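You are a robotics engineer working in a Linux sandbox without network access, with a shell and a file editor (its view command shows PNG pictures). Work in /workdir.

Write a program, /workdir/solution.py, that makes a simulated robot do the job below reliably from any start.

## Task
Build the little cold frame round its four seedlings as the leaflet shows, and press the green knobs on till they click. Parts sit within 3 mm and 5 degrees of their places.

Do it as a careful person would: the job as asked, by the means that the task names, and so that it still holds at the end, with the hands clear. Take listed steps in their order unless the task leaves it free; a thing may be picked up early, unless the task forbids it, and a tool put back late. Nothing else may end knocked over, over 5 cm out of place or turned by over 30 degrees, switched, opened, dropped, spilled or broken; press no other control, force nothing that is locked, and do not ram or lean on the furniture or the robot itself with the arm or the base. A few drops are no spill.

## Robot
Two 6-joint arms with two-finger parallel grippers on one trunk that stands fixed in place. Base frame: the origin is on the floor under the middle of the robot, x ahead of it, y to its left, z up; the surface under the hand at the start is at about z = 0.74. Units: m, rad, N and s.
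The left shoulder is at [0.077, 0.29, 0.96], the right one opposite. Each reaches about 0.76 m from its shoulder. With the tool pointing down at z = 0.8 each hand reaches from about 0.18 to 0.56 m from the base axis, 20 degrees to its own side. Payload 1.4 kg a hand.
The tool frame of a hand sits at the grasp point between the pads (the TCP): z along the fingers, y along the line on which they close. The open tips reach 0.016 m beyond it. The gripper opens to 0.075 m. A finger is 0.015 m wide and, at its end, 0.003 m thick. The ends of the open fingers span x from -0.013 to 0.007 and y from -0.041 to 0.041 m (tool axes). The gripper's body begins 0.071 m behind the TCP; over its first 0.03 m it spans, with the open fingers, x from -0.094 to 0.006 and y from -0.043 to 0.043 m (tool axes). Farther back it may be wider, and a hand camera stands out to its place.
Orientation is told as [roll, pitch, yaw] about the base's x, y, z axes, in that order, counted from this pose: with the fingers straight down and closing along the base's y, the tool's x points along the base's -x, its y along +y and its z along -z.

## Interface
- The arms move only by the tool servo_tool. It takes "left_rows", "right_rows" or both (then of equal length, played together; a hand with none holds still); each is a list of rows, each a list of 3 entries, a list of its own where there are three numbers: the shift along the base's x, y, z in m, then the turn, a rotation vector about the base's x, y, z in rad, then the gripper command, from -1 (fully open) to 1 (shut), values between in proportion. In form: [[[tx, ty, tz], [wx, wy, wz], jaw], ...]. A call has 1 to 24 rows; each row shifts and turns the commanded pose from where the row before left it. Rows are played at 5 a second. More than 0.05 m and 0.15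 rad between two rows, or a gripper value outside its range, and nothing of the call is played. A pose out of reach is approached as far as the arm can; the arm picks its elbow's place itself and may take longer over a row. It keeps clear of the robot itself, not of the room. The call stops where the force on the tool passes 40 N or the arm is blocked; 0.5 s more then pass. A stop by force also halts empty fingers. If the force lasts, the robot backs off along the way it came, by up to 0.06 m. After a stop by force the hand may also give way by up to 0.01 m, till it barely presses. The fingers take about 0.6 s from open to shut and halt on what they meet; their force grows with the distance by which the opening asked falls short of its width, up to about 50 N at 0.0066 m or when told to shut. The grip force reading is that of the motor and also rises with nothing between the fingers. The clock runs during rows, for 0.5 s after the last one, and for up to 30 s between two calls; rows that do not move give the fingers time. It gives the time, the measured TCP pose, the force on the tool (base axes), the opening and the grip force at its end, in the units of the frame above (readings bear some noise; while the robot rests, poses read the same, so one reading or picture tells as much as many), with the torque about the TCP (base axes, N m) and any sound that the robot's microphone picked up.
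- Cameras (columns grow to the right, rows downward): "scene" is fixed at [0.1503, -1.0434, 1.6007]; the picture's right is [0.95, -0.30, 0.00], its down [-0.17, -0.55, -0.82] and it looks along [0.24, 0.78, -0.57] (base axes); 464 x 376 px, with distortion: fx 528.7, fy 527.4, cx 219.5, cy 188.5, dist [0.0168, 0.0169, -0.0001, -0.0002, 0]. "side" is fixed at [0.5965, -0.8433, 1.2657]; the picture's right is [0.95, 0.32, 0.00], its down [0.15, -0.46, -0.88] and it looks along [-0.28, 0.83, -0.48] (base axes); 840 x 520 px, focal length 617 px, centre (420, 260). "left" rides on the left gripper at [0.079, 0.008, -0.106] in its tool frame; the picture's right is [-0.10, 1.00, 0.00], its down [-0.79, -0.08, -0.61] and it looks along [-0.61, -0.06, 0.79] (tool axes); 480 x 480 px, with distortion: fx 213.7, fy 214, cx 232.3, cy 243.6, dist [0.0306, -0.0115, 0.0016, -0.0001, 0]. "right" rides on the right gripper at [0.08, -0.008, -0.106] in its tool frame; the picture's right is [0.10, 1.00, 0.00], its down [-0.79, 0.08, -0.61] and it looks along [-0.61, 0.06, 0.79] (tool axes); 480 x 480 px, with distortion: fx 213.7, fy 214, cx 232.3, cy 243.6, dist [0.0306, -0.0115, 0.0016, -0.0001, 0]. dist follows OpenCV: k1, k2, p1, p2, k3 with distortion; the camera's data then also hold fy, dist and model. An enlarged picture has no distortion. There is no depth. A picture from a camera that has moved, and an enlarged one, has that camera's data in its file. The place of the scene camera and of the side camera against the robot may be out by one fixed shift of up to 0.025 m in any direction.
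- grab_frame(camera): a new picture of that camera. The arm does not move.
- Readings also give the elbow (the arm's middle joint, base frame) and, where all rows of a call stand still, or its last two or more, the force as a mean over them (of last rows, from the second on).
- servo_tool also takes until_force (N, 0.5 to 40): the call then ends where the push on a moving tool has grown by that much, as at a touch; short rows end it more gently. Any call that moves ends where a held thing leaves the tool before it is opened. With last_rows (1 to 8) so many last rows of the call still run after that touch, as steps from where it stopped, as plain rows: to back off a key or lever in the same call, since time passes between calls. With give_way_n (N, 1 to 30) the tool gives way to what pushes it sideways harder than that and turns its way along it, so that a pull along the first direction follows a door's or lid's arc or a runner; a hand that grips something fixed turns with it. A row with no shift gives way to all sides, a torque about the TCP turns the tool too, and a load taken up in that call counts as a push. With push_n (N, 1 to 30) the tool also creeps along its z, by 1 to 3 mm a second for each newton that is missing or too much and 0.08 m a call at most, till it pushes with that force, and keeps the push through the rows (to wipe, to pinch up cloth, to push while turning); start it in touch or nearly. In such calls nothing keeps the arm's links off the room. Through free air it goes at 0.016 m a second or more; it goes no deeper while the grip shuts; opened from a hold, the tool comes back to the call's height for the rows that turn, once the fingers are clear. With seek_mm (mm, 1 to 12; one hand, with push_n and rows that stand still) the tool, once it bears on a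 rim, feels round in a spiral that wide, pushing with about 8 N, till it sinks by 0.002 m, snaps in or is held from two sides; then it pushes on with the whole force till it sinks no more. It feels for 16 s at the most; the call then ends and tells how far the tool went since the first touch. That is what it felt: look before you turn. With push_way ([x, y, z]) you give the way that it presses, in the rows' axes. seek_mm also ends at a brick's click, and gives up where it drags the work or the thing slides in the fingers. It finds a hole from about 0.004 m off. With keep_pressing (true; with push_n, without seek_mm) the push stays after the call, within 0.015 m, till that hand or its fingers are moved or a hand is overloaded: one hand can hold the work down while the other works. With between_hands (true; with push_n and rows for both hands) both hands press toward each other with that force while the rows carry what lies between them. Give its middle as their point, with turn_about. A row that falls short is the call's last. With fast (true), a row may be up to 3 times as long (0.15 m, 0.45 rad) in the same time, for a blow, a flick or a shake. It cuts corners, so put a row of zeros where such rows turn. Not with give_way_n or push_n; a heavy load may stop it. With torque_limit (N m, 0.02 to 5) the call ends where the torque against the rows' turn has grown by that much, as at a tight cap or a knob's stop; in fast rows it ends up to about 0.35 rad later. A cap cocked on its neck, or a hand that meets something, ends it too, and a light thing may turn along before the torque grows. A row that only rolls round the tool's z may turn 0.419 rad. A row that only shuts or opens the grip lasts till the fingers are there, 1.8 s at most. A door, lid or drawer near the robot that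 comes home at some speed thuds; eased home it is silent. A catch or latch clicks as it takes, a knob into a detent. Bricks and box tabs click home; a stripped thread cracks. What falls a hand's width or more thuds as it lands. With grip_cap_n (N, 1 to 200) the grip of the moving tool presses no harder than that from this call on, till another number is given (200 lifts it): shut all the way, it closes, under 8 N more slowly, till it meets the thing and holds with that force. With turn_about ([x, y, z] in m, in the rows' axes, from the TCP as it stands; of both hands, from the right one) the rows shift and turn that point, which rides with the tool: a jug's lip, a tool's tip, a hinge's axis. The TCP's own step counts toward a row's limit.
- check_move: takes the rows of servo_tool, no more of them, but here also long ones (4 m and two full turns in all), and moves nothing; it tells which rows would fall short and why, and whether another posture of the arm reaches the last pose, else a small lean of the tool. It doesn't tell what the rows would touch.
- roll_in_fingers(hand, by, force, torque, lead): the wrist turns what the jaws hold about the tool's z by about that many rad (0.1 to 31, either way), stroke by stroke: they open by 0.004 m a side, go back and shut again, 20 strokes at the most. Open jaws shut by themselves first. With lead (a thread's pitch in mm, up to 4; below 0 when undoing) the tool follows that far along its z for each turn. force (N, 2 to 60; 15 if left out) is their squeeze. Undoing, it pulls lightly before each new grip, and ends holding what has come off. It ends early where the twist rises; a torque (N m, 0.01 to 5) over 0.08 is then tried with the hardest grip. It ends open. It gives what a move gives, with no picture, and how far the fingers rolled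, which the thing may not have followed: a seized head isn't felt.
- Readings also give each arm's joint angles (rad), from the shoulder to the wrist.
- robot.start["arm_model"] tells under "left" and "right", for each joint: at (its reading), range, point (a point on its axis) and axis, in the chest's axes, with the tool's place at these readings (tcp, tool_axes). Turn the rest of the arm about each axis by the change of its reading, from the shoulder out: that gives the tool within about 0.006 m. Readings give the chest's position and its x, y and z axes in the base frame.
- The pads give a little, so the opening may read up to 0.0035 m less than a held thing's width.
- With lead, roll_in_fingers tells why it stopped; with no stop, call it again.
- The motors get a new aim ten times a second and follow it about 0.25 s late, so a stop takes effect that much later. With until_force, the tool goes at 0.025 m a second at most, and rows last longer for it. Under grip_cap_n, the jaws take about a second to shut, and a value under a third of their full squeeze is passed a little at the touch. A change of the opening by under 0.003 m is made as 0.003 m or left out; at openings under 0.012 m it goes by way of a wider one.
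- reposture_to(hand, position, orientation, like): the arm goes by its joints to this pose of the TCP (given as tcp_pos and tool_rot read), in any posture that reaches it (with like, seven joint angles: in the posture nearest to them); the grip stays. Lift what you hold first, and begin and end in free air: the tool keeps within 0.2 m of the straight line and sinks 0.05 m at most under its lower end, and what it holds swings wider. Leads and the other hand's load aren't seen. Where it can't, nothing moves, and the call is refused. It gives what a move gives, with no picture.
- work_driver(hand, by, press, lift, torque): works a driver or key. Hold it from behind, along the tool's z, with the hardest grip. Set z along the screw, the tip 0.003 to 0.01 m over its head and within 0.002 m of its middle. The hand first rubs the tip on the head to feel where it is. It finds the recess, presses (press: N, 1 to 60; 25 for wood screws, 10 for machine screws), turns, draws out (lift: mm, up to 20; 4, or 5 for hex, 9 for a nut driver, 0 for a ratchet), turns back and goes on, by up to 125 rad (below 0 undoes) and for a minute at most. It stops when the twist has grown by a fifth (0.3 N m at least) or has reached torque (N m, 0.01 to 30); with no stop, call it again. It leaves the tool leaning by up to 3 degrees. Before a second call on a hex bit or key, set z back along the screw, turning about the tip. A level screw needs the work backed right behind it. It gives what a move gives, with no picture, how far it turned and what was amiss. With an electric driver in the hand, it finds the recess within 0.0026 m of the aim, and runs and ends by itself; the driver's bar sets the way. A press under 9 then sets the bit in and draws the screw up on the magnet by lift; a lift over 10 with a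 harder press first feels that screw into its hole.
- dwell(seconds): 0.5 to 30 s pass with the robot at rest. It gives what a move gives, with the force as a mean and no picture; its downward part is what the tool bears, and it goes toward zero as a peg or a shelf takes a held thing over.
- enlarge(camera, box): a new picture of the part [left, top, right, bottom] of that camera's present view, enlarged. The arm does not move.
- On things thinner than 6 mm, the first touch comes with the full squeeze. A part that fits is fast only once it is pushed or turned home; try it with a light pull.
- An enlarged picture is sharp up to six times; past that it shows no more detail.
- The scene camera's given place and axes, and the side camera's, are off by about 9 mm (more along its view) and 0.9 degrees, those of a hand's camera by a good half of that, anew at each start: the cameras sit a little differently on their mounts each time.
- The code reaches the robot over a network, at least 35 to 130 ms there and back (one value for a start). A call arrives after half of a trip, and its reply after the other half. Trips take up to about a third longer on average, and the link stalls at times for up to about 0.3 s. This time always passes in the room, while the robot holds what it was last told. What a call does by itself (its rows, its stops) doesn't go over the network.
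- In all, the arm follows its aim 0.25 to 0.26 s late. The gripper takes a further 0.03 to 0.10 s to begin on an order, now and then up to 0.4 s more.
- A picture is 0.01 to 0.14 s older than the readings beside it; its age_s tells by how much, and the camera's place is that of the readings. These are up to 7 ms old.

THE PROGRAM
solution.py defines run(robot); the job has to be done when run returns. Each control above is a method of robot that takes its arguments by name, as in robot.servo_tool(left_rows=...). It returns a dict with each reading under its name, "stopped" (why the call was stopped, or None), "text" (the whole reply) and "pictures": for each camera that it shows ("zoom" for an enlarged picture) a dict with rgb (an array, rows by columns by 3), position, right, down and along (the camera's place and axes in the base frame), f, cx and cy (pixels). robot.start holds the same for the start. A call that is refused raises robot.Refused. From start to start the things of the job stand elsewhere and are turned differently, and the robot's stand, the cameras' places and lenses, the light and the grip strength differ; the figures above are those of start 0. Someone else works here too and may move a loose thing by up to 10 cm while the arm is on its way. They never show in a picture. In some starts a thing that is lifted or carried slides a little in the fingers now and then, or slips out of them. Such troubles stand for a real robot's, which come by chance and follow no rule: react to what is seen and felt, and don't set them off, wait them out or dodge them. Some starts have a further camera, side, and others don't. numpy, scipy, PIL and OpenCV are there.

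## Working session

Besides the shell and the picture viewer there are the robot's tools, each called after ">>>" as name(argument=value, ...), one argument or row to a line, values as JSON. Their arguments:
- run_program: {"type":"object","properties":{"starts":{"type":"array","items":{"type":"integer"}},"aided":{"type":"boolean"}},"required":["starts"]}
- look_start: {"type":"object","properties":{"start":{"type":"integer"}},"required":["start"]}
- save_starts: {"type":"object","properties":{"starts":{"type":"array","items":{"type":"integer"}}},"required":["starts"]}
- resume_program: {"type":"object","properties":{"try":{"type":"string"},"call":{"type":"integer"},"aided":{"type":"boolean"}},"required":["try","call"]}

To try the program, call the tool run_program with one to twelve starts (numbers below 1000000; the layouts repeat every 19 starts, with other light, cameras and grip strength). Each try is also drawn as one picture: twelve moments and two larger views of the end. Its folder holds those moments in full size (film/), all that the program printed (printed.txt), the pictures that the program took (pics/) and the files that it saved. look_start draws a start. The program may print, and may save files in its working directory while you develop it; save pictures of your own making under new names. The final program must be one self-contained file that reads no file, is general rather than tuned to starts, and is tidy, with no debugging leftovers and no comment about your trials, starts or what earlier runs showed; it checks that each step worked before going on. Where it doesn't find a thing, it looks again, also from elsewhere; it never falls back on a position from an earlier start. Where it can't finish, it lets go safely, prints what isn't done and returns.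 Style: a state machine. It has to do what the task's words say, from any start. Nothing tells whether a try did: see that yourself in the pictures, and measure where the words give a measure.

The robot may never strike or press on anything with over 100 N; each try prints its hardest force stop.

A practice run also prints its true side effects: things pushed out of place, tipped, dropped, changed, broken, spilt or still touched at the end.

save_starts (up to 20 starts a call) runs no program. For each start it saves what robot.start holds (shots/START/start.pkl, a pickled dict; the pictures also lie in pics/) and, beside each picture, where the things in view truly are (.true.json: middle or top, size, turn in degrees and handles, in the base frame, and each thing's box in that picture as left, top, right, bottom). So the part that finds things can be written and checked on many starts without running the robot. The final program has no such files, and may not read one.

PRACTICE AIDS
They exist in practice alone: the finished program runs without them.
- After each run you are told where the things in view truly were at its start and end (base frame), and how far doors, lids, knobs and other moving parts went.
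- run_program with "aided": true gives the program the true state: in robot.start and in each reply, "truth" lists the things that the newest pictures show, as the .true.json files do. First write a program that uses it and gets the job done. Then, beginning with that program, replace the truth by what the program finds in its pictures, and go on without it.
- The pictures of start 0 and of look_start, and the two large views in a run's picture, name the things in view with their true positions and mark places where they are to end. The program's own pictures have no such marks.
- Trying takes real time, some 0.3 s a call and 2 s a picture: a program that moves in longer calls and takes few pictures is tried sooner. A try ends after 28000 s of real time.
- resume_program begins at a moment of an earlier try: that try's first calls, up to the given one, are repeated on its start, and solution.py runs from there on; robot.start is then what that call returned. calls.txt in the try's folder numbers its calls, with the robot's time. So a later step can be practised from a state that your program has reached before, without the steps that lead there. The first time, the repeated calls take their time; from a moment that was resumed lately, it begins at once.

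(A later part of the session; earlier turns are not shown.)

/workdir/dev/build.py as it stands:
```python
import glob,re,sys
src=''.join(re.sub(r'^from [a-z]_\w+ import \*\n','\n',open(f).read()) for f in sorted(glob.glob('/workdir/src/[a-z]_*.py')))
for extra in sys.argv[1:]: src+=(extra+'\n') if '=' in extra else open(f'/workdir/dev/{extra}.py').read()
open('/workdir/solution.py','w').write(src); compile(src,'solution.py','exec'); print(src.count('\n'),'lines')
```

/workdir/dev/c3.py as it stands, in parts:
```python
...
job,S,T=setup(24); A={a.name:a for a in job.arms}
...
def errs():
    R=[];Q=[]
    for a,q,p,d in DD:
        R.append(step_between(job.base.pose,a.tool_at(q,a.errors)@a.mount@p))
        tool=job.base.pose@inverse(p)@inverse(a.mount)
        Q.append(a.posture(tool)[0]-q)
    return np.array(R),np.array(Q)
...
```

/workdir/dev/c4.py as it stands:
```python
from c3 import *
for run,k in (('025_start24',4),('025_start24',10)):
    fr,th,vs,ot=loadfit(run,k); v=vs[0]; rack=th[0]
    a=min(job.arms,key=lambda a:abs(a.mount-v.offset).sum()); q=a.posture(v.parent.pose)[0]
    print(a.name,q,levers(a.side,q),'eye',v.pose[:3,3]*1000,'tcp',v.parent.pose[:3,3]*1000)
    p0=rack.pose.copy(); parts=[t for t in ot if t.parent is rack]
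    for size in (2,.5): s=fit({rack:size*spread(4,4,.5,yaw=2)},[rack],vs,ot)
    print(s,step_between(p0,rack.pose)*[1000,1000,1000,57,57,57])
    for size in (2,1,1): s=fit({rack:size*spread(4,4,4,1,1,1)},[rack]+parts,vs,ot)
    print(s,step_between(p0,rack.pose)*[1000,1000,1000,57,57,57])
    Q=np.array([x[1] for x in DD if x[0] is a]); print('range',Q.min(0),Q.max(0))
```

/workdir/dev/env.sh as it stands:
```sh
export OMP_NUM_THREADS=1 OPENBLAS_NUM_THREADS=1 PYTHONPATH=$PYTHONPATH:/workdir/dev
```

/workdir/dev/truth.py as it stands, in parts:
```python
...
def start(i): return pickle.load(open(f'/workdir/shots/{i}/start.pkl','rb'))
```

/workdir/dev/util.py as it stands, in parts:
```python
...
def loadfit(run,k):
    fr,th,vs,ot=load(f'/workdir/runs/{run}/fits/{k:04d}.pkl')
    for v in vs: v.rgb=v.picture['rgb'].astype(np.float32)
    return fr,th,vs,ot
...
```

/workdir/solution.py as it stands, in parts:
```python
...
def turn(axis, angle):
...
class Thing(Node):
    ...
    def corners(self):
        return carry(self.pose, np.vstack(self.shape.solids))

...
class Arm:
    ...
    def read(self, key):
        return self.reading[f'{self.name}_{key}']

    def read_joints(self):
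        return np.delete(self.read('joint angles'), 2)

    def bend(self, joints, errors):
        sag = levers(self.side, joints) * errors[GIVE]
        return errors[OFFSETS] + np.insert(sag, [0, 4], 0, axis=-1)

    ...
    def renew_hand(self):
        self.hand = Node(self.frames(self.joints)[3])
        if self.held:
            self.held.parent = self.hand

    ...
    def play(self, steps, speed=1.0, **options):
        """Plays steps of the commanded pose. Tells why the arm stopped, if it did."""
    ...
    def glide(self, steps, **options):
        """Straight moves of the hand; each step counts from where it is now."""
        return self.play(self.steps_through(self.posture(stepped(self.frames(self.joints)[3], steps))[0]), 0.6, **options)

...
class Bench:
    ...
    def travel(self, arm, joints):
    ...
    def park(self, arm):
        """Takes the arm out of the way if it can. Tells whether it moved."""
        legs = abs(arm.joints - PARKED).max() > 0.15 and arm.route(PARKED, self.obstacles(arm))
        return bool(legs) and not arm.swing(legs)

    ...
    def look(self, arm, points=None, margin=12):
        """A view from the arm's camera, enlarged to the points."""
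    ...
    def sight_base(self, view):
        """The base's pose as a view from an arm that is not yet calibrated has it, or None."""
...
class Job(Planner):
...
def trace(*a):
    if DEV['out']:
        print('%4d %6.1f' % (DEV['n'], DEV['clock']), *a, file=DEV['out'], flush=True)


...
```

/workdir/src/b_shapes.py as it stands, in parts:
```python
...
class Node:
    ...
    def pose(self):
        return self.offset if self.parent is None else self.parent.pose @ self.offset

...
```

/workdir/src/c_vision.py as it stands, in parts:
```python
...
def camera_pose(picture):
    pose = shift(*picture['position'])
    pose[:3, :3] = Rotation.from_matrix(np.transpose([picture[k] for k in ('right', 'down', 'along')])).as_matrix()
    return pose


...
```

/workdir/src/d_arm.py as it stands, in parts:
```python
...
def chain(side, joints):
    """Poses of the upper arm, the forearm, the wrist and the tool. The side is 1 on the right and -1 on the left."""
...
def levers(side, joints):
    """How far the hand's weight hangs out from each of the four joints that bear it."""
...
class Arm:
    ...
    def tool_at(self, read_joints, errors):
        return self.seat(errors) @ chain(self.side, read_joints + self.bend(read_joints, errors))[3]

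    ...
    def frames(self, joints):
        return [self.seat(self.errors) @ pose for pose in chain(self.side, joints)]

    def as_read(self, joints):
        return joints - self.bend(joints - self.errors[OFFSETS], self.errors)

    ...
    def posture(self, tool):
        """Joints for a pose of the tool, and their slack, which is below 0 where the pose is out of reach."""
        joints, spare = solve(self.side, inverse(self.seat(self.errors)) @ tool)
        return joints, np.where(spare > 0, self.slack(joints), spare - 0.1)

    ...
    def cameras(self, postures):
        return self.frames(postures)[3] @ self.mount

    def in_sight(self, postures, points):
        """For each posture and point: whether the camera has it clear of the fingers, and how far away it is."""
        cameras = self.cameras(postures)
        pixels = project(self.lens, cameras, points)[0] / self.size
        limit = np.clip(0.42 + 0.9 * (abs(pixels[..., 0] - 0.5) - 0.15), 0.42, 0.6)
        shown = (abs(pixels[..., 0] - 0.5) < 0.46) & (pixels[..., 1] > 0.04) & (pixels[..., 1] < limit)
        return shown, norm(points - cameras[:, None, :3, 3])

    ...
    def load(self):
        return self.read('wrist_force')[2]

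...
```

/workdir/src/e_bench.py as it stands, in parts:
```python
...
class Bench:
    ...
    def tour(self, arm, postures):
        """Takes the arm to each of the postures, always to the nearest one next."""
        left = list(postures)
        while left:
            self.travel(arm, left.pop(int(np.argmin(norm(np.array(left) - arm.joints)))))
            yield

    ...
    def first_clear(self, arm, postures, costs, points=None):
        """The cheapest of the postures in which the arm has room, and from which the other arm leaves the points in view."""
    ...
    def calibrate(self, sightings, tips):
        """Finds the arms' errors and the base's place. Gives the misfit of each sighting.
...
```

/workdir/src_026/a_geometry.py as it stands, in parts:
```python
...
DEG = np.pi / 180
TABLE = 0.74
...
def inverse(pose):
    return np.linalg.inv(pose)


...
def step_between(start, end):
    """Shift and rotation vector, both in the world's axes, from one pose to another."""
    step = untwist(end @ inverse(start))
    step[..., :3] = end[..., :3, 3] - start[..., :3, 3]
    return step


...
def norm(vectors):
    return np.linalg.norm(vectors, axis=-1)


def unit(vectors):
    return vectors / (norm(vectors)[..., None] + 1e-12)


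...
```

```bash
cd /workdir/dev; . ./env.sh; cat c1.py; cat util.py; timeout 500 python c3.py; timeout 300 python c4.py
```

```text
from util import *
import re
TRUE={17:(489,64,-89),23:(495,-64,170),24:(440,-30,-90),26:(357,51,-84),29:(456,160,82),30:(402,148,2),31:(448,42,-2),32:(490,70,-90),33:(446,173,-88),34:(434,161,-83)}
def setup(s):
    run=f'/workdir/runs/026_start{s}'
    snaps=sorted(int(os.path.basename(p)[:-4]) for p in glob.glob(run+'/snaps/*.pkl'))
    for k in snaps:
        name,n,job=load(f'{run}/snaps/{k}.pkl')
        if name=='survey': break
    S,T,M=pickle.load(open(run+'/cal.pkl','rb'))
    A={a.name:a for a in job.arms}
    return job,[(A[a],q,p) for a,q,p in S],{A[a]:t for a,t in T.items()}
if __name__=='__main__':
  for s in TRUE:
    job,S,T=setup(s)
    r=job.calibrate(S,T)
    print(s,'base err',(job.base.pose[:2,3]*1000-TRUE[s][:2]).round(1),r.round(1))
    if s in (24,23,30):
      for a in job.arms: print('    ',a.name,(a.errors/ERROR_SIZES).round(1))
import sys,time,glob,pickle; sys.path.insert(0,'/workdir/src')
import importlib,os
_last=sorted(glob.glob('/workdir/src/[a-z]_*.py'))[-1]
globals().update({k:v for k,v in vars(importlib.import_module(os.path.basename(_last)[:-3])).items() if not k.startswith('__')})
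from mont import mont
import truth
exec(open('/workdir/dev/suffix.py').read())
def log(run):
    f=open(glob.glob(f'/workdir/runs/{run}')[0]+'/log.pkl','rb'); L=[]
    while True:
        try: L.append(pickle.load(f))
        except EOFError: return L
def data(run): return pickle.load(open(glob.glob(f'/workdir/runs/{run}')[0]+'/data.pkl','rb'))
def loadfit(run,k):
    fr,th,vs,ot=load(f'/workdir/runs/{run}/fits/{k:04d}.pkl')
    for v in vs: v.rgb=v.picture['rgb'].astype(np.float32)
    return fr,th,vs,ot
def crop(view,points,size=620,things=(),others=(),pad=8):
    p=view.project(np.array(points))[0]; c=(p.min(0)+p.max(0))/2; h=np.ptp(p,axis=0).max()/2+pad; s=size/(2*h)
    M=np.array([[s,0,(h-c[0])*s],[0,s,(h-c[1])*s]]); im=cv2.warpAffine(view.picture['rgb'],M,(size,size),flags=cv2.INTER_CUBIC)
    for k,t in enumerate(things):
        e=visible_edges(t,view,others)
        for q in view.project(carry(t.pose,e[:,:3]))[0]:
            cv2.circle(im,tuple(np.clip((M@np.r_[q,1])*8,-1e5,1e5).astype(int)),8,(255,0,255) if k==0 else (0,90,255),-1,cv2.LINE_AA,3)
    return im
def rectify(view,pose,xr,zr,y=0,res=8):
    X,Z=np.meshgrid(np.arange(xr[0],xr[1],1/res),np.arange(zr[1],zr[0],-1/res))
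    p=view.project(carry(pose,np.stack([X,0*X+y,Z],-1).reshape(-1,3)*MM))[0].reshape(X.shape+(2,)).astype(np.float32)
    im=cv2.remap(view.picture['rgb'],p,None,cv2.INTER_CUBIC)
    for x in range(int(xr[0])//10*10,int(xr[1]),10): cv2.line(im,(int((x-xr[0])*res),0),(int((x-xr[0])*res),14),(255,0,0)); cv2.putText(im,str(x),(int((x-xr[0])*res),26),0,.4,(255,0,0))
    for z in range(int(zr[0])//10*10,int(zr[1]),10): cv2.line(im,(0,int((zr[1]-z)*res)),(14,int((zr[1]-z)*res)),(255,0,0)); cv2.putText(im,str(z),(14,int((zr[1]-z)*res)),0,.4,(255,0,0))
    return im
def loadjob(run,n):
    name,n,job=load(f'/workdir/runs/{run}/snaps/{n}.pkl')
    for a in job.arms:
        e,a.errors=a.errors,0*a.errors; a.postures=a.sample_postures(); a.errors=e
    return job
def say(m): return m and '%s %s g%.0f -> %s L%.0f'%(m.arm.name,m.thing.kind,180-lean(m.grasp)/DEG,(m.seat.pose[:3,3]*1000).round(),lean(m.seat.pose)/DEG)
150 0
before [2.22 3.26 5.31 9.37] [0.26 0.38 0.53 0.86]
after [1.27 1.77 2.75 8.55] [0.18 0.25 0.36 0.5 ]
150 0
right [ 0.29  0.9   0.68  1.28  1.94 -0.02] [ 0.49  0.28  0.03 -0.02] eye [ 431.93 -217.71 1028.84] tcp [ 550.44 -217.31  947.4 ]
[0.81] [10.55  1.16  0.66  0.    0.   -0.59]
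[0.76 0.92 0.93 0.85 0.92] [10.87  0.73 -0.28  0.01 -0.01 -0.58]
range [-0.12 -0.71  0.6   0.04  0.75 -1.8 ] [1.36 0.9  2.73 1.35 2.58 1.99]
left [0.21 0.9  0.65 1.33 1.68 1.23] [ 0.49  0.28  0.03 -0.  ] eye [ 488.84   95.77 1043.57] tcp [563.09 169.06 949.8 ]
[0.53] [15.39 -0.67 -0.66  0.    0.   -1.04]
[0.51 0.56 0.58 0.62 0.56] [15.42 -0.65 -0.68  0.03  0.06 -0.97]
range [-0.18 -0.72  0.75 -0.02  0.58 -1.95] [1.29 0.7  2.65 1.32 2.42 1.86]
```

View /workdir/view/a.png

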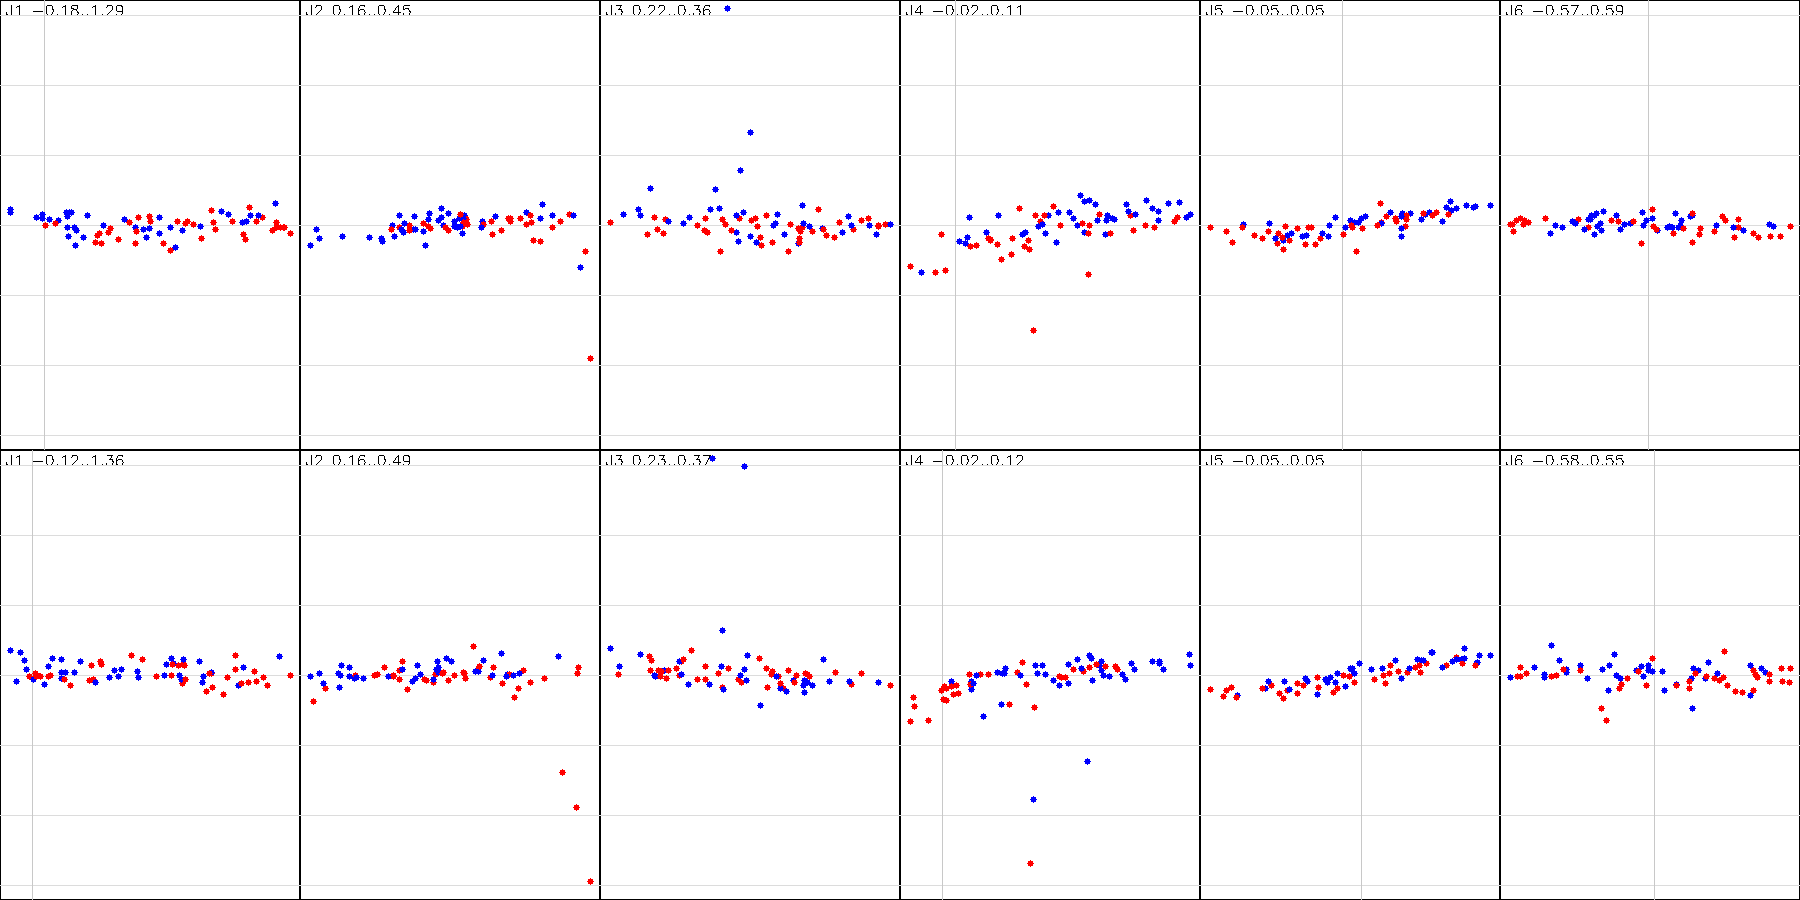

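```bash
cd /workdir/dev; . ./env.sh; cat > c5.py <<'E'
from c3 import *
R,Q=errs()
for (a,q,p,d),r,dq in zip(DD,R,Q):
    if q[2]<1.0 or norm(r[:3])>.004: print(a.name,q,d,'res',r[:3]*1000)
for run,k in (('025_start24',4),('025_start24',10)):
    fr,th,vs,ot=loadfit(run,k); v=vs[0]
    j=[load(p)[2] for p in sorted(glob.glob(f'/workdir/runs/{run}/snaps/*.pkl'),key=lambda p:int(os.path.basename(p)[:-4]))[1:2]][0]
    a=min(j.arms,key=lambda a:abs(a.mount-v.offset).sum()); q=a.posture(v.parent.pose)[0]
    r=a.as_read(q)
    print(a.name,r,step_between(chain(a.side,r)[3]@a.given_mount,camera_pose(v.picture))*1000,{k:x for k,x in v.picture.items() if k!='rgb'})
E
python c5.py; ls ../runs/027_start24 ../runs/030_start110 ; head -20 ../runs/030_start110/calls.txt
```

```text
150 0
left [1.24 0.22 1.75 1.23 2.3  1.65] [ 1. -1.  1.  1.  1. -1.] res [-3.24  2.86 -1.39]
left [1.29 0.28 1.8  1.   2.42 1.46] [ 1.  1.  1. -1.  1. -1.] res [-3.8   1.09 -1.17]
left [-0.04  0.21  1.76  1.02  1.12  0.31] [-1.  1.  1.  1. -1.  1.] res [-3.48  2.13 -1.55]
left [-0.18  0.52  1.68  0.88  1.02  0.26] [-1.  1. -1. -1. -1. -1.] res [-3.46  3.17 -1.2 ]
left [ 0.55  0.7   0.83  1.31  1.32 -0.64] [ 1.  1. -1.  1.  1.  1.] res [ 4.36 -1.12 -1.33]
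left [ 0.48  0.    1.75  1.19  1.46 -1.51] [-1.  1.  1.  1.  1. -1.] res [-2.87  2.1  -1.88]
left [ 0.74  0.3   1.81  0.99  1.51 -1.33] [ 1.  1.  1. -1.  1.  1.] res [-3.61  4.31 -2.37]
left [ 0.61  0.35  1.83  0.86  1.41 -1.63] [-1.  1.  1. -1. -1. -1.] res [-4.6   1.17 -1.18]
left [ 0.78  0.32  1.69  1.21  1.7  -1.76] [ 1. -1. -1.  1.  1. -1.] res [-5.45  4.32 -2.75]
left [ 0.21 -0.14  2.23  0.73  1.49  0.07] [-1.  1.  1. -1. -1.  1.] res [-4.7   1.06 -2.04]
left [0.12 0.05 2.12 0.82 1.14 0.25] [-1.  1. -1.  1. -1.  1.] res [-3.8   2.76 -1.7 ]
left [0.12 0.1  1.66 1.32 1.28 1.12] [-1. -1. -1.  1.  1.  1.] res [-3.15  2.64 -1.54]
left [ 0.48 -0.18  1.95  1.13  1.33  1.7 ] [ 1. -1.  1. -1.  1.  1.] res [-3.75  0.15 -2.58]
left [ 0.   -0.39  2.38  0.93  0.58 -1.1 ] [ 1. -1.  1.  1. -1.  1.] res [-5.62  0.37 -0.23]
left [ 0.35  0.28  1.98  0.47  0.85 -1.3 ] [ 1.  1. -1. -1.  1. -1.] res [-4.18  1.33 -0.97]
left [ 0.14  0.24  1.79  1.29  1.   -1.75] [-1.  1.  1.  1.  1. -1.] res [-6.41  3.2  -2.11]
left [-0.18  0.28  1.74  1.26  0.72 -1.38] [-1.  1. -1. -1. -1.  1.] res [-5.5   1.43  0.35]
left [ 0.3  -0.05  1.82  1.26  1.23 -1.93] [ 1. -1.  1.  1.  1. -1.] res [-5.01  0.37 -1.49]
left [ 0.66 -0.21  2.65 -0.02  1.09 -1.3 ] [ 1. -1.  1. -1. -1.  1.] res [-4.6   0.57  0.54]
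left [ 0.42  0.64  1.35  1.21  0.79 -1.95] [-1.  1. -1.  1. -1. -1.] res [-4.26  1.79 -1.27]
left [0.75 0.6  0.75 1.27 1.36 0.45] [ 1. -1. -1.  1.  1.  1.] res [-0.02 -2.42 -0.32]
right [0.52 0.8  0.67 1.33 1.65 0.19] [ 1.  1. -1. -1.  1.  1.] res [6.89 1.43 1.65]
right [ 0.16  0.64  0.72  1.22  1.14 -1.07] [-1.  1. -1. -1.  1.  1.] res [5.23 0.36 1.16]
right [0.47 0.9  0.6  1.34 1.4  1.68] [-1.  1. -1.  1. -1.  1.] res [8.76 3.01 1.37]
right [0.29 0.89 0.68 1.2  1.97 0.03] [-0.3   0.45 -0.07 -0.31  2.48 -0.77] {'position': array([ 0.45, -0.21,  1.02]), 'right': array([-0.2 ,  0.9 , -0.38]), 'down': array([0.44, 0.43, 0.79]), 'along': array([ 0.87, -0.02, -0.48]), 'f': 321.1, 'cx': 233.6, 'cy': 361.4, 'age_s': 0.035}
left [0.22 0.89 0.65 1.24 1.67 1.2 ] [-0.01 -0.12  0.62 -0.58 -1.69 -2.13] {'position': array([0.5 , 0.1 , 1.04]), 'right': array([-0.73,  0.62, -0.28]), 'down': array([0.22, 0.61, 0.76]), 'along': array([ 0.64,  0.5 , -0.58]), 'f': 390.0, 'cx': 55.4, 'cy': 415.6, 'age_s': 0.036}
../runs/027_start24:
calls.txt
film
film.png
fits
pics
play.pkl
printed.txt
snaps
solution.py
trace.txt

../runs/030_start110:
cal.pkl
calls.txt
film
film.png
fits
glides.txt
pics
printed.txt
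snaps
solution.py
trace.txt
1 2.1 s servo_tool
2 3.3 s servo_tool
3 5.6 s servo_tool
4 5.7 s enlarge
5 7.8 s servo_tool
6 8.6 s servo_tool
7 8.7 s enlarge
8 8.9 s enlarge
9 11.1 s servo_tool
10 11.2 s enlarge
11 15.1 s servo_tool
12 15.2 s enlarge
13 18.4 s servo_tool
14 18.5 s enlarge
15 21.4 s servo_tool
16 21.4 s enlarge
17 25.5 s servo_tool
18 25.6 s enlarge
19 27.2 s servo_tool
20 27.3 s enlarge
```

```bash
cd /workdir/dev; . ./env.sh; cat > c6.py <<'E'
from c3 import *
job.calibrate([x[:3] for x in DD],T)
R,Q=errs()
for (a,q,p,d),r,dq in zip(DD,R,Q):
    if q[2]<1.25 or norm(r[:3])>.003:
        u=np.array([np.cos(a.side*q[0]),np.sin(a.side*q[0]),0]); w=np.cross([0,0,1],u)
        cam=a.tool_at(q,a.errors)@a.mount; true=job.base.pose@inverse(p); s=step_between(cam,true)
        print(a.name,q,levers(a.side,q)[:2],'res at base',(np.array([r[:3]@u,r[:3]@w,r[2]])*1000).round(1),'true cam - model: out %.1f side %.1f up %.1f pitch %.2f'%(s[:3]@u*1000,s[:3]@w*1000,s[2]*1000,s[3:]@w/DEG))
E
python c6.py; python - <<'E'
import pickle
s=pickle.load(open('/workdir/shots/24/start.pkl','rb'))
for j in s['arm_model']['right'].items(): print(j)
E
```

```text
150 0
left [0.88 0.5  1.03 1.14 1.81 1.11] [0.43 0.3 ] res at base [-0.2  1.6  0.8] true cam - model: out 0.0 side -1.4 up -0.8 pitch 0.03
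left [ 0.17  0.47  1.15  1.31  1.29 -0.8 ] [0.39 0.27] res at base [-0.3 -0.8  0.4] true cam - model: out -0.7 side 0.5 up -0.3 pitch -0.16
left [ 0.55  0.7   0.83  1.31  1.32 -0.64] [0.45 0.28] res at base [ 5.3  1.5 -0.3] true cam - model: out -5.7 side -1.3 up 0.1 pitch -0.03
left [ 0.9   0.32  1.21  1.    1.94 -0.58] [0.4  0.32] res at base [-0.1  1.1  0.1] true cam - model: out 0.2 side 0.4 up -0.0 pitch 0.01
left [ 1.08  0.41  1.12  1.3   1.84 -1.82] [0.39 0.29] res at base [-0.7  1.2 -1. ] true cam - model: out 0.4 side -1.8 up 1.0 pitch -0.04
left [ 1.21 -0.32  1.96  0.81  1.92 -0.48] [0.25 0.33] res at base [-0.6  3.3  0.5] true cam - model: out 0.5 side -1.1 up 0.4 pitch 0.11
left [0.75 0.6  0.75 1.27 1.36 0.45] [0.44 0.29] res at base [ 0.4 -1.1 -0. ] true cam - model: out -1.2 side -0.4 up -0.6 pitch -0.15
left [0.99 0.56 1.11 1.13 1.87 0.74] [0.43 0.29] res at base [-0.2  0.1  0.3] true cam - model: out 0.0 side -0.3 up -0.4 pitch 0.01
right [0.52 0.8  0.67 1.33 1.65 0.19] [0.47 0.28] res at base [ 6.  -2.5  1.3] true cam - model: out -4.9 side 2.1 up -1.0 pitch 0.21
right [ 0.74  0.78  1.07  1.16  2.02 -0.16] [0.45 0.27] res at base [ 0.7 -0.4  1.2] true cam - model: out -0.3 side -0.1 up -1.0 pitch 0.09
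right [ 0.79  0.62  1.19  1.3   1.75 -1.53] [0.41 0.26] res at base [-0.9  1.1 -0.6] true cam - model: out -0.4 side -0.8 up 0.6 pitch -0.22
right [ 0.31  0.44  1.09  1.26  0.94 -1.61] [0.4  0.29] res at base [-0.4 -0.3 -0.4] true cam - model: out -1.1 side 0.6 up 0.7 pitch -0.26
right [ 0.16  0.64  0.72  1.22  1.14 -1.07] [0.46 0.3 ] res at base [ 4.  -0.   0.9] true cam - model: out -4.0 side 0.0 up -0.9 pitch 0.07
right [-0.08  0.69  1.09  0.91  0.89 -1.01] [0.47 0.31] res at base [-0.5  0.7 -0.6] true cam - model: out -0.9 side -1.0 up 0.8 pitch -0.07
right [ 0.34  0.55  1.17  0.74  1.37 -0.98] [0.47 0.34] res at base [ 0.1  0.9 -0.1] true cam - model: out -0.8 side -1.1 up 0.1 pitch -0.05
right [0.47 0.9  0.6  1.34 1.4  1.68] [0.49 0.28] res at base [ 8.3 -1.7  0.9] true cam - model: out -5.8 side 0.4 up -1.0 pitch 0.38
('at', [0.24574, 0.18221, 0.0, 1.5687, 1.38527, 1.56451, 0.24068])
('range', [[-2.58309, 3.01942], [-1.53589, 2.05949], [0.0, 0.0], [0.03491, 3.05433], [-1.53589, 1.53589], [0.03491, 3.10669], [-2.05949, 2.05949]])
('point', [[0.06, -0.3, -0.0409], [0.0794, -0.2951, 0.0], [0.0794, -0.2951, 0.0], [0.1258, -0.2835, 0.2596], [0.37, -0.2222, 0.2748], [0.4087, -0.2126, 0.201], [0.3705, -0.2219, 0.1655]])
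('axis', [[0.0, 0.0, 1.0], [-0.2432, 0.97, 0.0], [0.0, 0.0, 0.0], [-0.2432, 0.97, 0.0], [-0.2432, 0.97, 0.0], [-0.97, -0.2432, -0.0055], [0.0038, 0.0074, -1.0]])
('slides', [False, False, False, False, False, False, False])
('tcp', [0.327, -0.2212, 0.0343])
('tool_axes', [[-1.0, -0.005, -0.0038], [-0.005, 1.0, 0.0074], [0.0038, 0.0074, -1.0]])
```

```bash
cd /workdir/dev; . ./env.sh; ls ../runs/026_start24/snaps | sort -n | head -4; tail -5 ../runs/027_start24/solution.py; cat > x_far.py <<'E'

def probe(self):
    out = []
    arm = self.arms[1]
    P = np.array([[0.52, 0.8, 0.67, 1.33, 1.65, 0.19], [0.47, 0.9, 0.6, 1.34, 1.4, 1.68], [0.16, 0.64, 0.72, 1.22, 1.14, -1.07]])
    near = np.array([0.5, 0.1, 1.6, 1.2, 1.5, 0.2])
    def note(tag):
        view = self.look(arm, self.base.corners(), 25)
        pose = self.sight_base(view)
        if pose is None: return trace(tag, 'none')
        pose = pose @ turn('z', np.pi * (pose[:2, 0] @ self.base.pose[:2, 0] < 0))
        q = arm.read_joints()
        trace(tag, np.round(q, 3).tolist(), 'tcp', (np.array(arm.read('tcp_pos')) * 1000).round(1), 'chain-tcp', ((chain(arm.side, q)[3][:3, 3] - arm.read('tcp_pos')) * 1000).round(1),
              'pic', (step_between(chain(arm.side, q)[3] @ arm.given_mount, camera_pose(view.picture))[:3] * 1000).round(1), 'res', (step_between(self.base.pose, pose)[:3] * 1000).round(1))
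    for p in P:
        self.travel(arm, near + arm.bend(near, arm.errors)); note('near')
        self.travel(arm, p + arm.bend(p, arm.errors)); note('far ')
        note('again')
        arm.reading = arm.robot.dwell(seconds=2); arm.renew_hand(); note('dwell')
        arm.play(np.zeros((3, 6))); note('still')
        arm.glide([[0, 0.003, 0, 0, 0, 0]]); note('side')
        arm.glide([[-0.005, 0, 0, 0, 0, 0]]); note('back')
        arm.glide([[-0.005, 0, 0, 0, 0, 0]]); note('back')
        arm.glide([[0.005, 0, 0, 0, 0, 0]]); note('out ')
        arm.glide([[0.005, 0, 0, 0, 0, 0]]); note('out ')
    self.park(arm)
Job.probe = probe
E
N=$(ls ../runs/026_start24/snaps | sort -n | sed -n 2p | sed 's/.pkl//'); echo $N; python build.py suffix x_far "RESUME='/workdir/runs/026_start24/snaps/$N.pkl'" "AT='probe'"
```

```text
40.pkl
62.pkl
69.pkl
72.pkl
            pickle.dump(out, open('play.pkl', 'wb'))
        self.park(arm)
Job.probe = probe
RESUME='/workdir/runs/026_start24/snaps/62.pkl'
AT='probe'
62
2379 lines
```

>>> resume_program(
  try="026_start24",
  call=62,
)

```text
start 24: the program ran to its end; ended at 135 s after 58 calls; force stops 0; side effects: none; picture: runs/031_start24/film.png
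truly, at the start (base frame, m): frame base middle [0.44, -0.03, 0.751], turned -90.0 degrees; potted seedling middle [0.284, -0.124, 0.776], turned -68.0 degrees; potted seedling middle [0.322, -0.463, 0.776], turned 125.0 degrees; potted seedling middle [0.575, -0.082, 0.776], turned -176.0 degrees; potted seedling middle [0.563, -0.484, 0.776], turned 11.0 degrees; corner post middle [0.549, -0.187, 0.814], turned 177.0 degrees; corner post middle [0.546, -0.243, 0.814], turned 87.0 degrees; corner post middle [0.543, -0.299, 0.814], turned 177.0 degrees; corner post middle [0.54, -0.355, 0.814], turned 87.0 degrees; short pane middle [0.491, 0.2, 0.791], turned -54.0 degrees; short pane middle [0.523, 0.223, 0.791], turned -54.0 degrees; long pane middle [0.555, 0.247, 0.791], turned -54.0 degrees; long pane middle [0.588, 0.27, 0.791], turned -54.0 degrees; top frame middle [0.325, 0.225, 0.748], turned -90.0 degrees; frame lid middle [0.314, -0.225, 0.755], turned -119.0 degrees; frame lid middle [0.441, -0.247, 0.755], turned 173.0 degrees
truly, at the end (base frame, m): frame base middle [0.44, -0.03, 0.751], turned -90.0 degrees; potted seedling middle [0.284, -0.124, 0.776], turned -68.0 degrees; potted seedling middle [0.322, -0.463, 0.776], turned 125.0 degrees; potted seedling middle [0.575, -0.082, 0.776], turned -176.0 degrees; potted seedling middle [0.563, -0.484, 0.776], turned 11.0 degrees; corner post middle [0.549, -0.187, 0.814], turned 177.0 degrees; corner post middle [0.546, -0.243, 0.814], turned 87.0 degrees; corner post middle [0.543, -0.299, 0.814], turned 177.0 degrees; corner post middle [0.54, -0.355, 0.814], turned 87.0 degrees; short pane middle [0.491, 0.2, 0.791], turned -54.0 degrees; short pane middle [0.523, 0.223, 0.791], turned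 -54.0 degrees; long pane middle [0.555, 0.247, 0.791], turned -54.0 degrees; long pane middle [0.588, 0.27, 0.791], turned -54.0 degrees; top frame middle [0.325, 0.225, 0.748], turned -90.0 degrees; frame lid middle [0.314, -0.225, 0.755], turned -119.0 degrees; frame lid middle [0.441, -0.247, 0.755], turned 173.0 degrees
done {'pot': 0, 'post': 0, 'short pane': 0, 'long pane': 0, 'frame': 0, 'knob': 0, 'lid': 0} real 46 cpu 6
```

```bash
cd /workdir; cat runs/031_start24/trace.txt | cut -c1-200
```

```text
  64   91.4 near [0.503, 0.112, 1.592, 1.21, 1.517, 0.199] tcp [ 325.5 -133.9 1006.2] chain-tcp [-0.4 -0.1 -0.1] pic [-0.2  0.1 -0.1] res [ 0.3  1.5 -0.1]
  66   93.2 far  [0.518, 0.773, 0.723, 1.288, 1.637, 0.19] tcp [485.2 -61.  987. ] chain-tcp [-0.   0.2 -0.3] pic [ 0.1 -0.2 -0.2] res [5.6 2.  1.5]
  67   93.2 again [0.518, 0.773, 0.723, 1.288, 1.637, 0.19] tcp [485.2 -61.  987. ] chain-tcp [-0.   0.2 -0.3] pic [ 0.1 -0.1 -0.4] res [5.9 2.1 1.7]
  68   96.3     r 0 rows {'seconds': 2} at [485.1, -60.7, 986.1] F [1.6, 0.4, 1.2] w 0.0 g 37.7  
  69   96.3 dwell [0.518, 0.773, 0.724, 1.288, 1.637, 0.19] tcp [485.1 -60.7 986.1] chain-tcp [-0.1 -0.2  0.3] pic [ 0.  -0.1 -0.2] res [5.6 1.9 1.5]
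  71   97.7 still [0.518, 0.773, 0.724, 1.288, 1.637, 0.19] tcp [485.1 -60.7 986.1] chain-tcp [-0.1 -0.2  0.3] pic [ 0.  -0.1 -0.2] res [5.6 1.9 1.5]
  73   98.7 side [0.522, 0.782, 0.702, 1.297, 1.639, 0.19] tcp [485.8 -58.1 988.3] chain-tcp [-0.1 -0.6 -0.2] pic [-0.2  0.3 -0. ] res [5.6 1.2 0.6]
  75   99.6 back [0.531, 0.759, 0.752, 1.279, 1.641, 0.197] tcp [479.3 -57.1 985.3] chain-tcp [0.4 0.  0.1] pic [-0.5 -0.1 -0.2] res [5.4 2.3 1.5]
  77  100.6 back [0.536, 0.73, 0.805, 1.258, 1.642, 0.201] tcp [474.9 -57.6 984.9] chain-tcp [-0.4  0.3 -0.2] pic [ 0.2 -0.2 -0. ] res [2.6 1.8 1. ]
  79  101.6 out  [0.532, 0.749, 0.757, 1.272, 1.642, 0.199] tcp [479.9 -56.5 988.5] chain-tcp [0.1 0.1 0.5] pic [-0.3 -0.2 -0.3] res [5.8 0.7 0.9]
  81  102.5 out  [0.527, 0.78, 0.705, 1.293, 1.642, 0.197] tcp [484.8 -56.4 988.5] chain-tcp [ 0.2 -0.1 -0.2] pic [-0.4  0.1  0.1] res [7.2 0.3 0.7]
  83  104.3 near [0.497, 0.113, 1.585, 1.222, 1.506, 0.199] tcp [ 324.2 -134.2 1007.6] chain-tcp [-0.2 -0.5  0.1] pic [ 0.3  0.4 -0.3] res [ 1.3 -0.3  0. ]
  85  107.5 far  [0.475, 0.885, 0.63, 1.314, 1.414, 1.679] tcp [509.5   9.  982.2] chain-tcp [ 0.2  0.1 -0.2] pic [-0.1 -0.1 -0. ] res [10.3  2.3  1.7]
  86  107.5 again [0.475, 0.885, 0.63, 1.314, 1.414, 1.679] tcp [509.5   9.  982.2] chain-tcp [ 0.2  0.1 -0.2] pic [-0.1 -0.1 -0.2] res [10.5  2.4  1.9]
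  87  110.5     r 0 rows {'seconds': 2} at [509.5, 8.9, 981.5] F [-0.2, 0.9, 0.8] w 0.0 g 37.6  
  88  110.5 dwell [0.475, 0.885, 0.632, 1.314, 1.414, 1.679] tcp [509.5   8.9 981.5] chain-tcp [-0.1  0.  -0.1] pic [-0.1 -0.1  0.3] res [9.9 2.  1.4]
  90  111.8 still [0.475, 0.885, 0.632, 1.314, 1.414, 1.679] tcp [509.5   8.9 981.5] chain-tcp [-0.1  0.  -0.1] pic [-0.1 -0.1  0.3] res [9.9 2.  1.4]
  92  112.7 side [0.478, 0.902, 0.595, 1.328, 1.414, 1.682] tcp [510.9  11.7 982.7] chain-tcp [ 0.  -0.2  0.5] pic [-0.1  0.3 -0.2] res [9.8 3.3 2. ]
  94  113.7 back [0.483, 0.864, 0.675, 1.297, 1.414, 1.688] tcp [504.3  11.3 980. ] chain-tcp [ 0.2 -0.1  0. ] pic [-0.1  0.1  0.1] res [8.3 3.5 2.3]
  96  114.6 back [0.489, 0.829, 0.738, 1.269, 1.412, 1.695] tcp [499.   12.2 980.1] chain-tcp [-0.1  0.   0.2] pic [-0.4  0.  -0. ] res [6.1 3.4 2.1]
  98  115.6 out  [0.485, 0.857, 0.679, 1.288, 1.414, 1.693] tcp [504.7  13.2 983.1] chain-tcp [ 0.5 -0.5  0. ] pic [-0.6  0.6  0.2] res [8.7 1.8 1. ]
 100  116.5 out  [0.482, 0.894, 0.613, 1.319, 1.414, 1.691] tcp [509.3  12.9 983.2] chain-tcp [ 0.1  0.2 -0.7] pic [ 0.3 -0.4  0.7] res [10.3  1.7  0.9]
 102  119.8 near [0.501, 0.108, 1.593, 1.208, 1.501, 0.209] tcp [ 324.1 -131.7 1007.2] chain-tcp [-0.  -0.1  0.2] pic [-0.1  0.1 -0.5] res [0.5 1.4 0.3]
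 104  122.5 far  [0.155, 0.644, 0.712, 1.223, 1.136, -1.079] tcp [ 564.7 -186.2 1066.8] chain-tcp [-0.2  0.4  0.1] pic [-0.2 -0.3 -0.2] res [7.2 0.3 1.7]
 105  122.5 again [0.155, 0.644, 0.712, 1.223, 1.136, -1.079] tcp [ 564.7 -186.2 1066.8] chain-tcp [-0.2  0.4  0.1] pic [-0.2 -0.4 -0.3] res [7.4 0.4 1.7]
 106  125.4     r 0 rows {'seconds': 2} at [564.6, -186.3, 1066.6] F [1.4, 0.6, 1.1] w 0.0 g 38.4  
 107  125.4 dwell [0.155, 0.644, 0.712, 1.223, 1.136, -1.079] tcp [ 564.6 -186.3 1066.6] chain-tcp [-0.1  0.5  0.3] pic [-0.2 -0.4 -0.3] res [7.4 0.4 1.7]
 109  126.8 still [0.155, 0.644, 0.712, 1.223, 1.136, -1.079] tcp [ 564.6 -186.3 1066.6] chain-tcp [-0.1  0.5  0.3] pic [-0.2 -0.4 -0.3] res [7.4 0.4 1.7]
 111  127.7 side [0.162, 0.644, 0.717, 1.218, 1.136, -1.077] tcp [ 564.2 -182.6 1065.3] chain-tcp [-0.   0.4  0.4] pic [-0.1 -0.4 -0.1] res [6.5 1.9 2. ]
 113  128.7 back [0.164, 0.607, 0.784, 1.19, 1.136, -1.077] tcp [ 559.1 -182.1 1064.3] chain-tcp [-0.3  0.1  0.1] pic [-0.1 -0.4 -0.2] res [4.2 1.4 1.5]
 115  129.7 back [0.166, 0.578, 0.833, 1.171, 1.136, -1.075] tcp [ 554.3 -181.9 1064.7] chain-tcp [-0.3  0.2 -0.8] pic [-0.1 -0.5  0.7] res [2.2 1.3 0.9]
 117  130.7 out  [0.164, 0.6, 0.789, 1.18, 1.136, -1.077] tcp [ 559.5 -181.6 1067.4] chain-tcp [ 0.2 -0.3 -0.2] pic [-0.2  0.1  0.3] res [4.2 0.4 0.2]
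 119  131.7 out  [0.164, 0.634, 0.731, 1.204, 1.136, -1.077] tcp [ 564.5 -181.2 1068. ] chain-tcp [-0.1  0.1 -0.5] pic [-0.1 -0.1  0.1] res [5.6 0.6 0.7]
```

```bash
cd /workdir/dev; . ./env.sh; cat > x_far.py <<'E'

def probe(self):
    rng = np.random.default_rng(1); out = []
    for arm in self.arms:
        P = rng.uniform((-0.6, 0.0, 0.36, 0.2, 0.5, -2), (1.4, 1.2, 1.1, 1.5, 2.6, 2), (200000, 6))
        P = P + arm.bend(P, arm.errors)
        shown, distance = arm.in_sight(P, self.base.corners())
        steep = arm.cameras(P)[:, 2, 3] - TABLE > 0.45 * distance.mean(1)
        ok = (shown.mean(1) > .6) & steep & (distance.mean(1) < 0.55)
        P, cost = P[ok], (distance.mean(1) - shown.mean(1))[ok]
        pick = []
        for lo in np.arange(0.36, 1.1, 0.05):
            q3 = arm.as_read(P)[:, 2]
            c = np.where((q3 > lo) & (q3 < lo + .05), cost + rng.uniform(0, .1, len(cost)), np.inf)
            try: pick.append(self.first_clear(arm, P, c))
            except Trouble: pass
        trace(arm.name, len(pick), (arm.errors * 1000).round(1).tolist())
        for _ in self.tour(arm, P[pick]):
            view = self.look(arm, self.base.corners(), 25)
            pose = self.sight_base(view)
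            if pose is not None:
                pose = pose @ turn('z', np.pi * (pose[:2, 0] @ self.base.pose[:2, 0] < 0))
                q = arm.read_joints(); s = step_between(view.pose, self.base.pose @ inverse(pose) @ view.pose)
                upper, fore, wrist, tool = arm.frames(arm.joints); u = unit(wrist[:3, 3] - upper[:3, 3]); w = upper[:3, 1]
                out.append((arm.name, q, inverse(view.pose) @ pose))
                trace('P', arm.name[0], '%.3f' % q[2], q, 'along %.1f side %.1f across %.1f pitch %.2f' % (s[:3] @ u * 1000, s[:3] @ w * 1000, s[:3] @ np.cross(u, w) * 1000, s[3:] @ w / DEG), ((chain(arm.side, q)[3][:3, 3] - arm.read('tcp_pos')) * 1000).round(1))
            pickle.dump(out, open('play.pkl', 'wb'))
        self.park(arm)
Job.survey = probe
E
python build.py suffix x_far
```

```text
2379 lines
```

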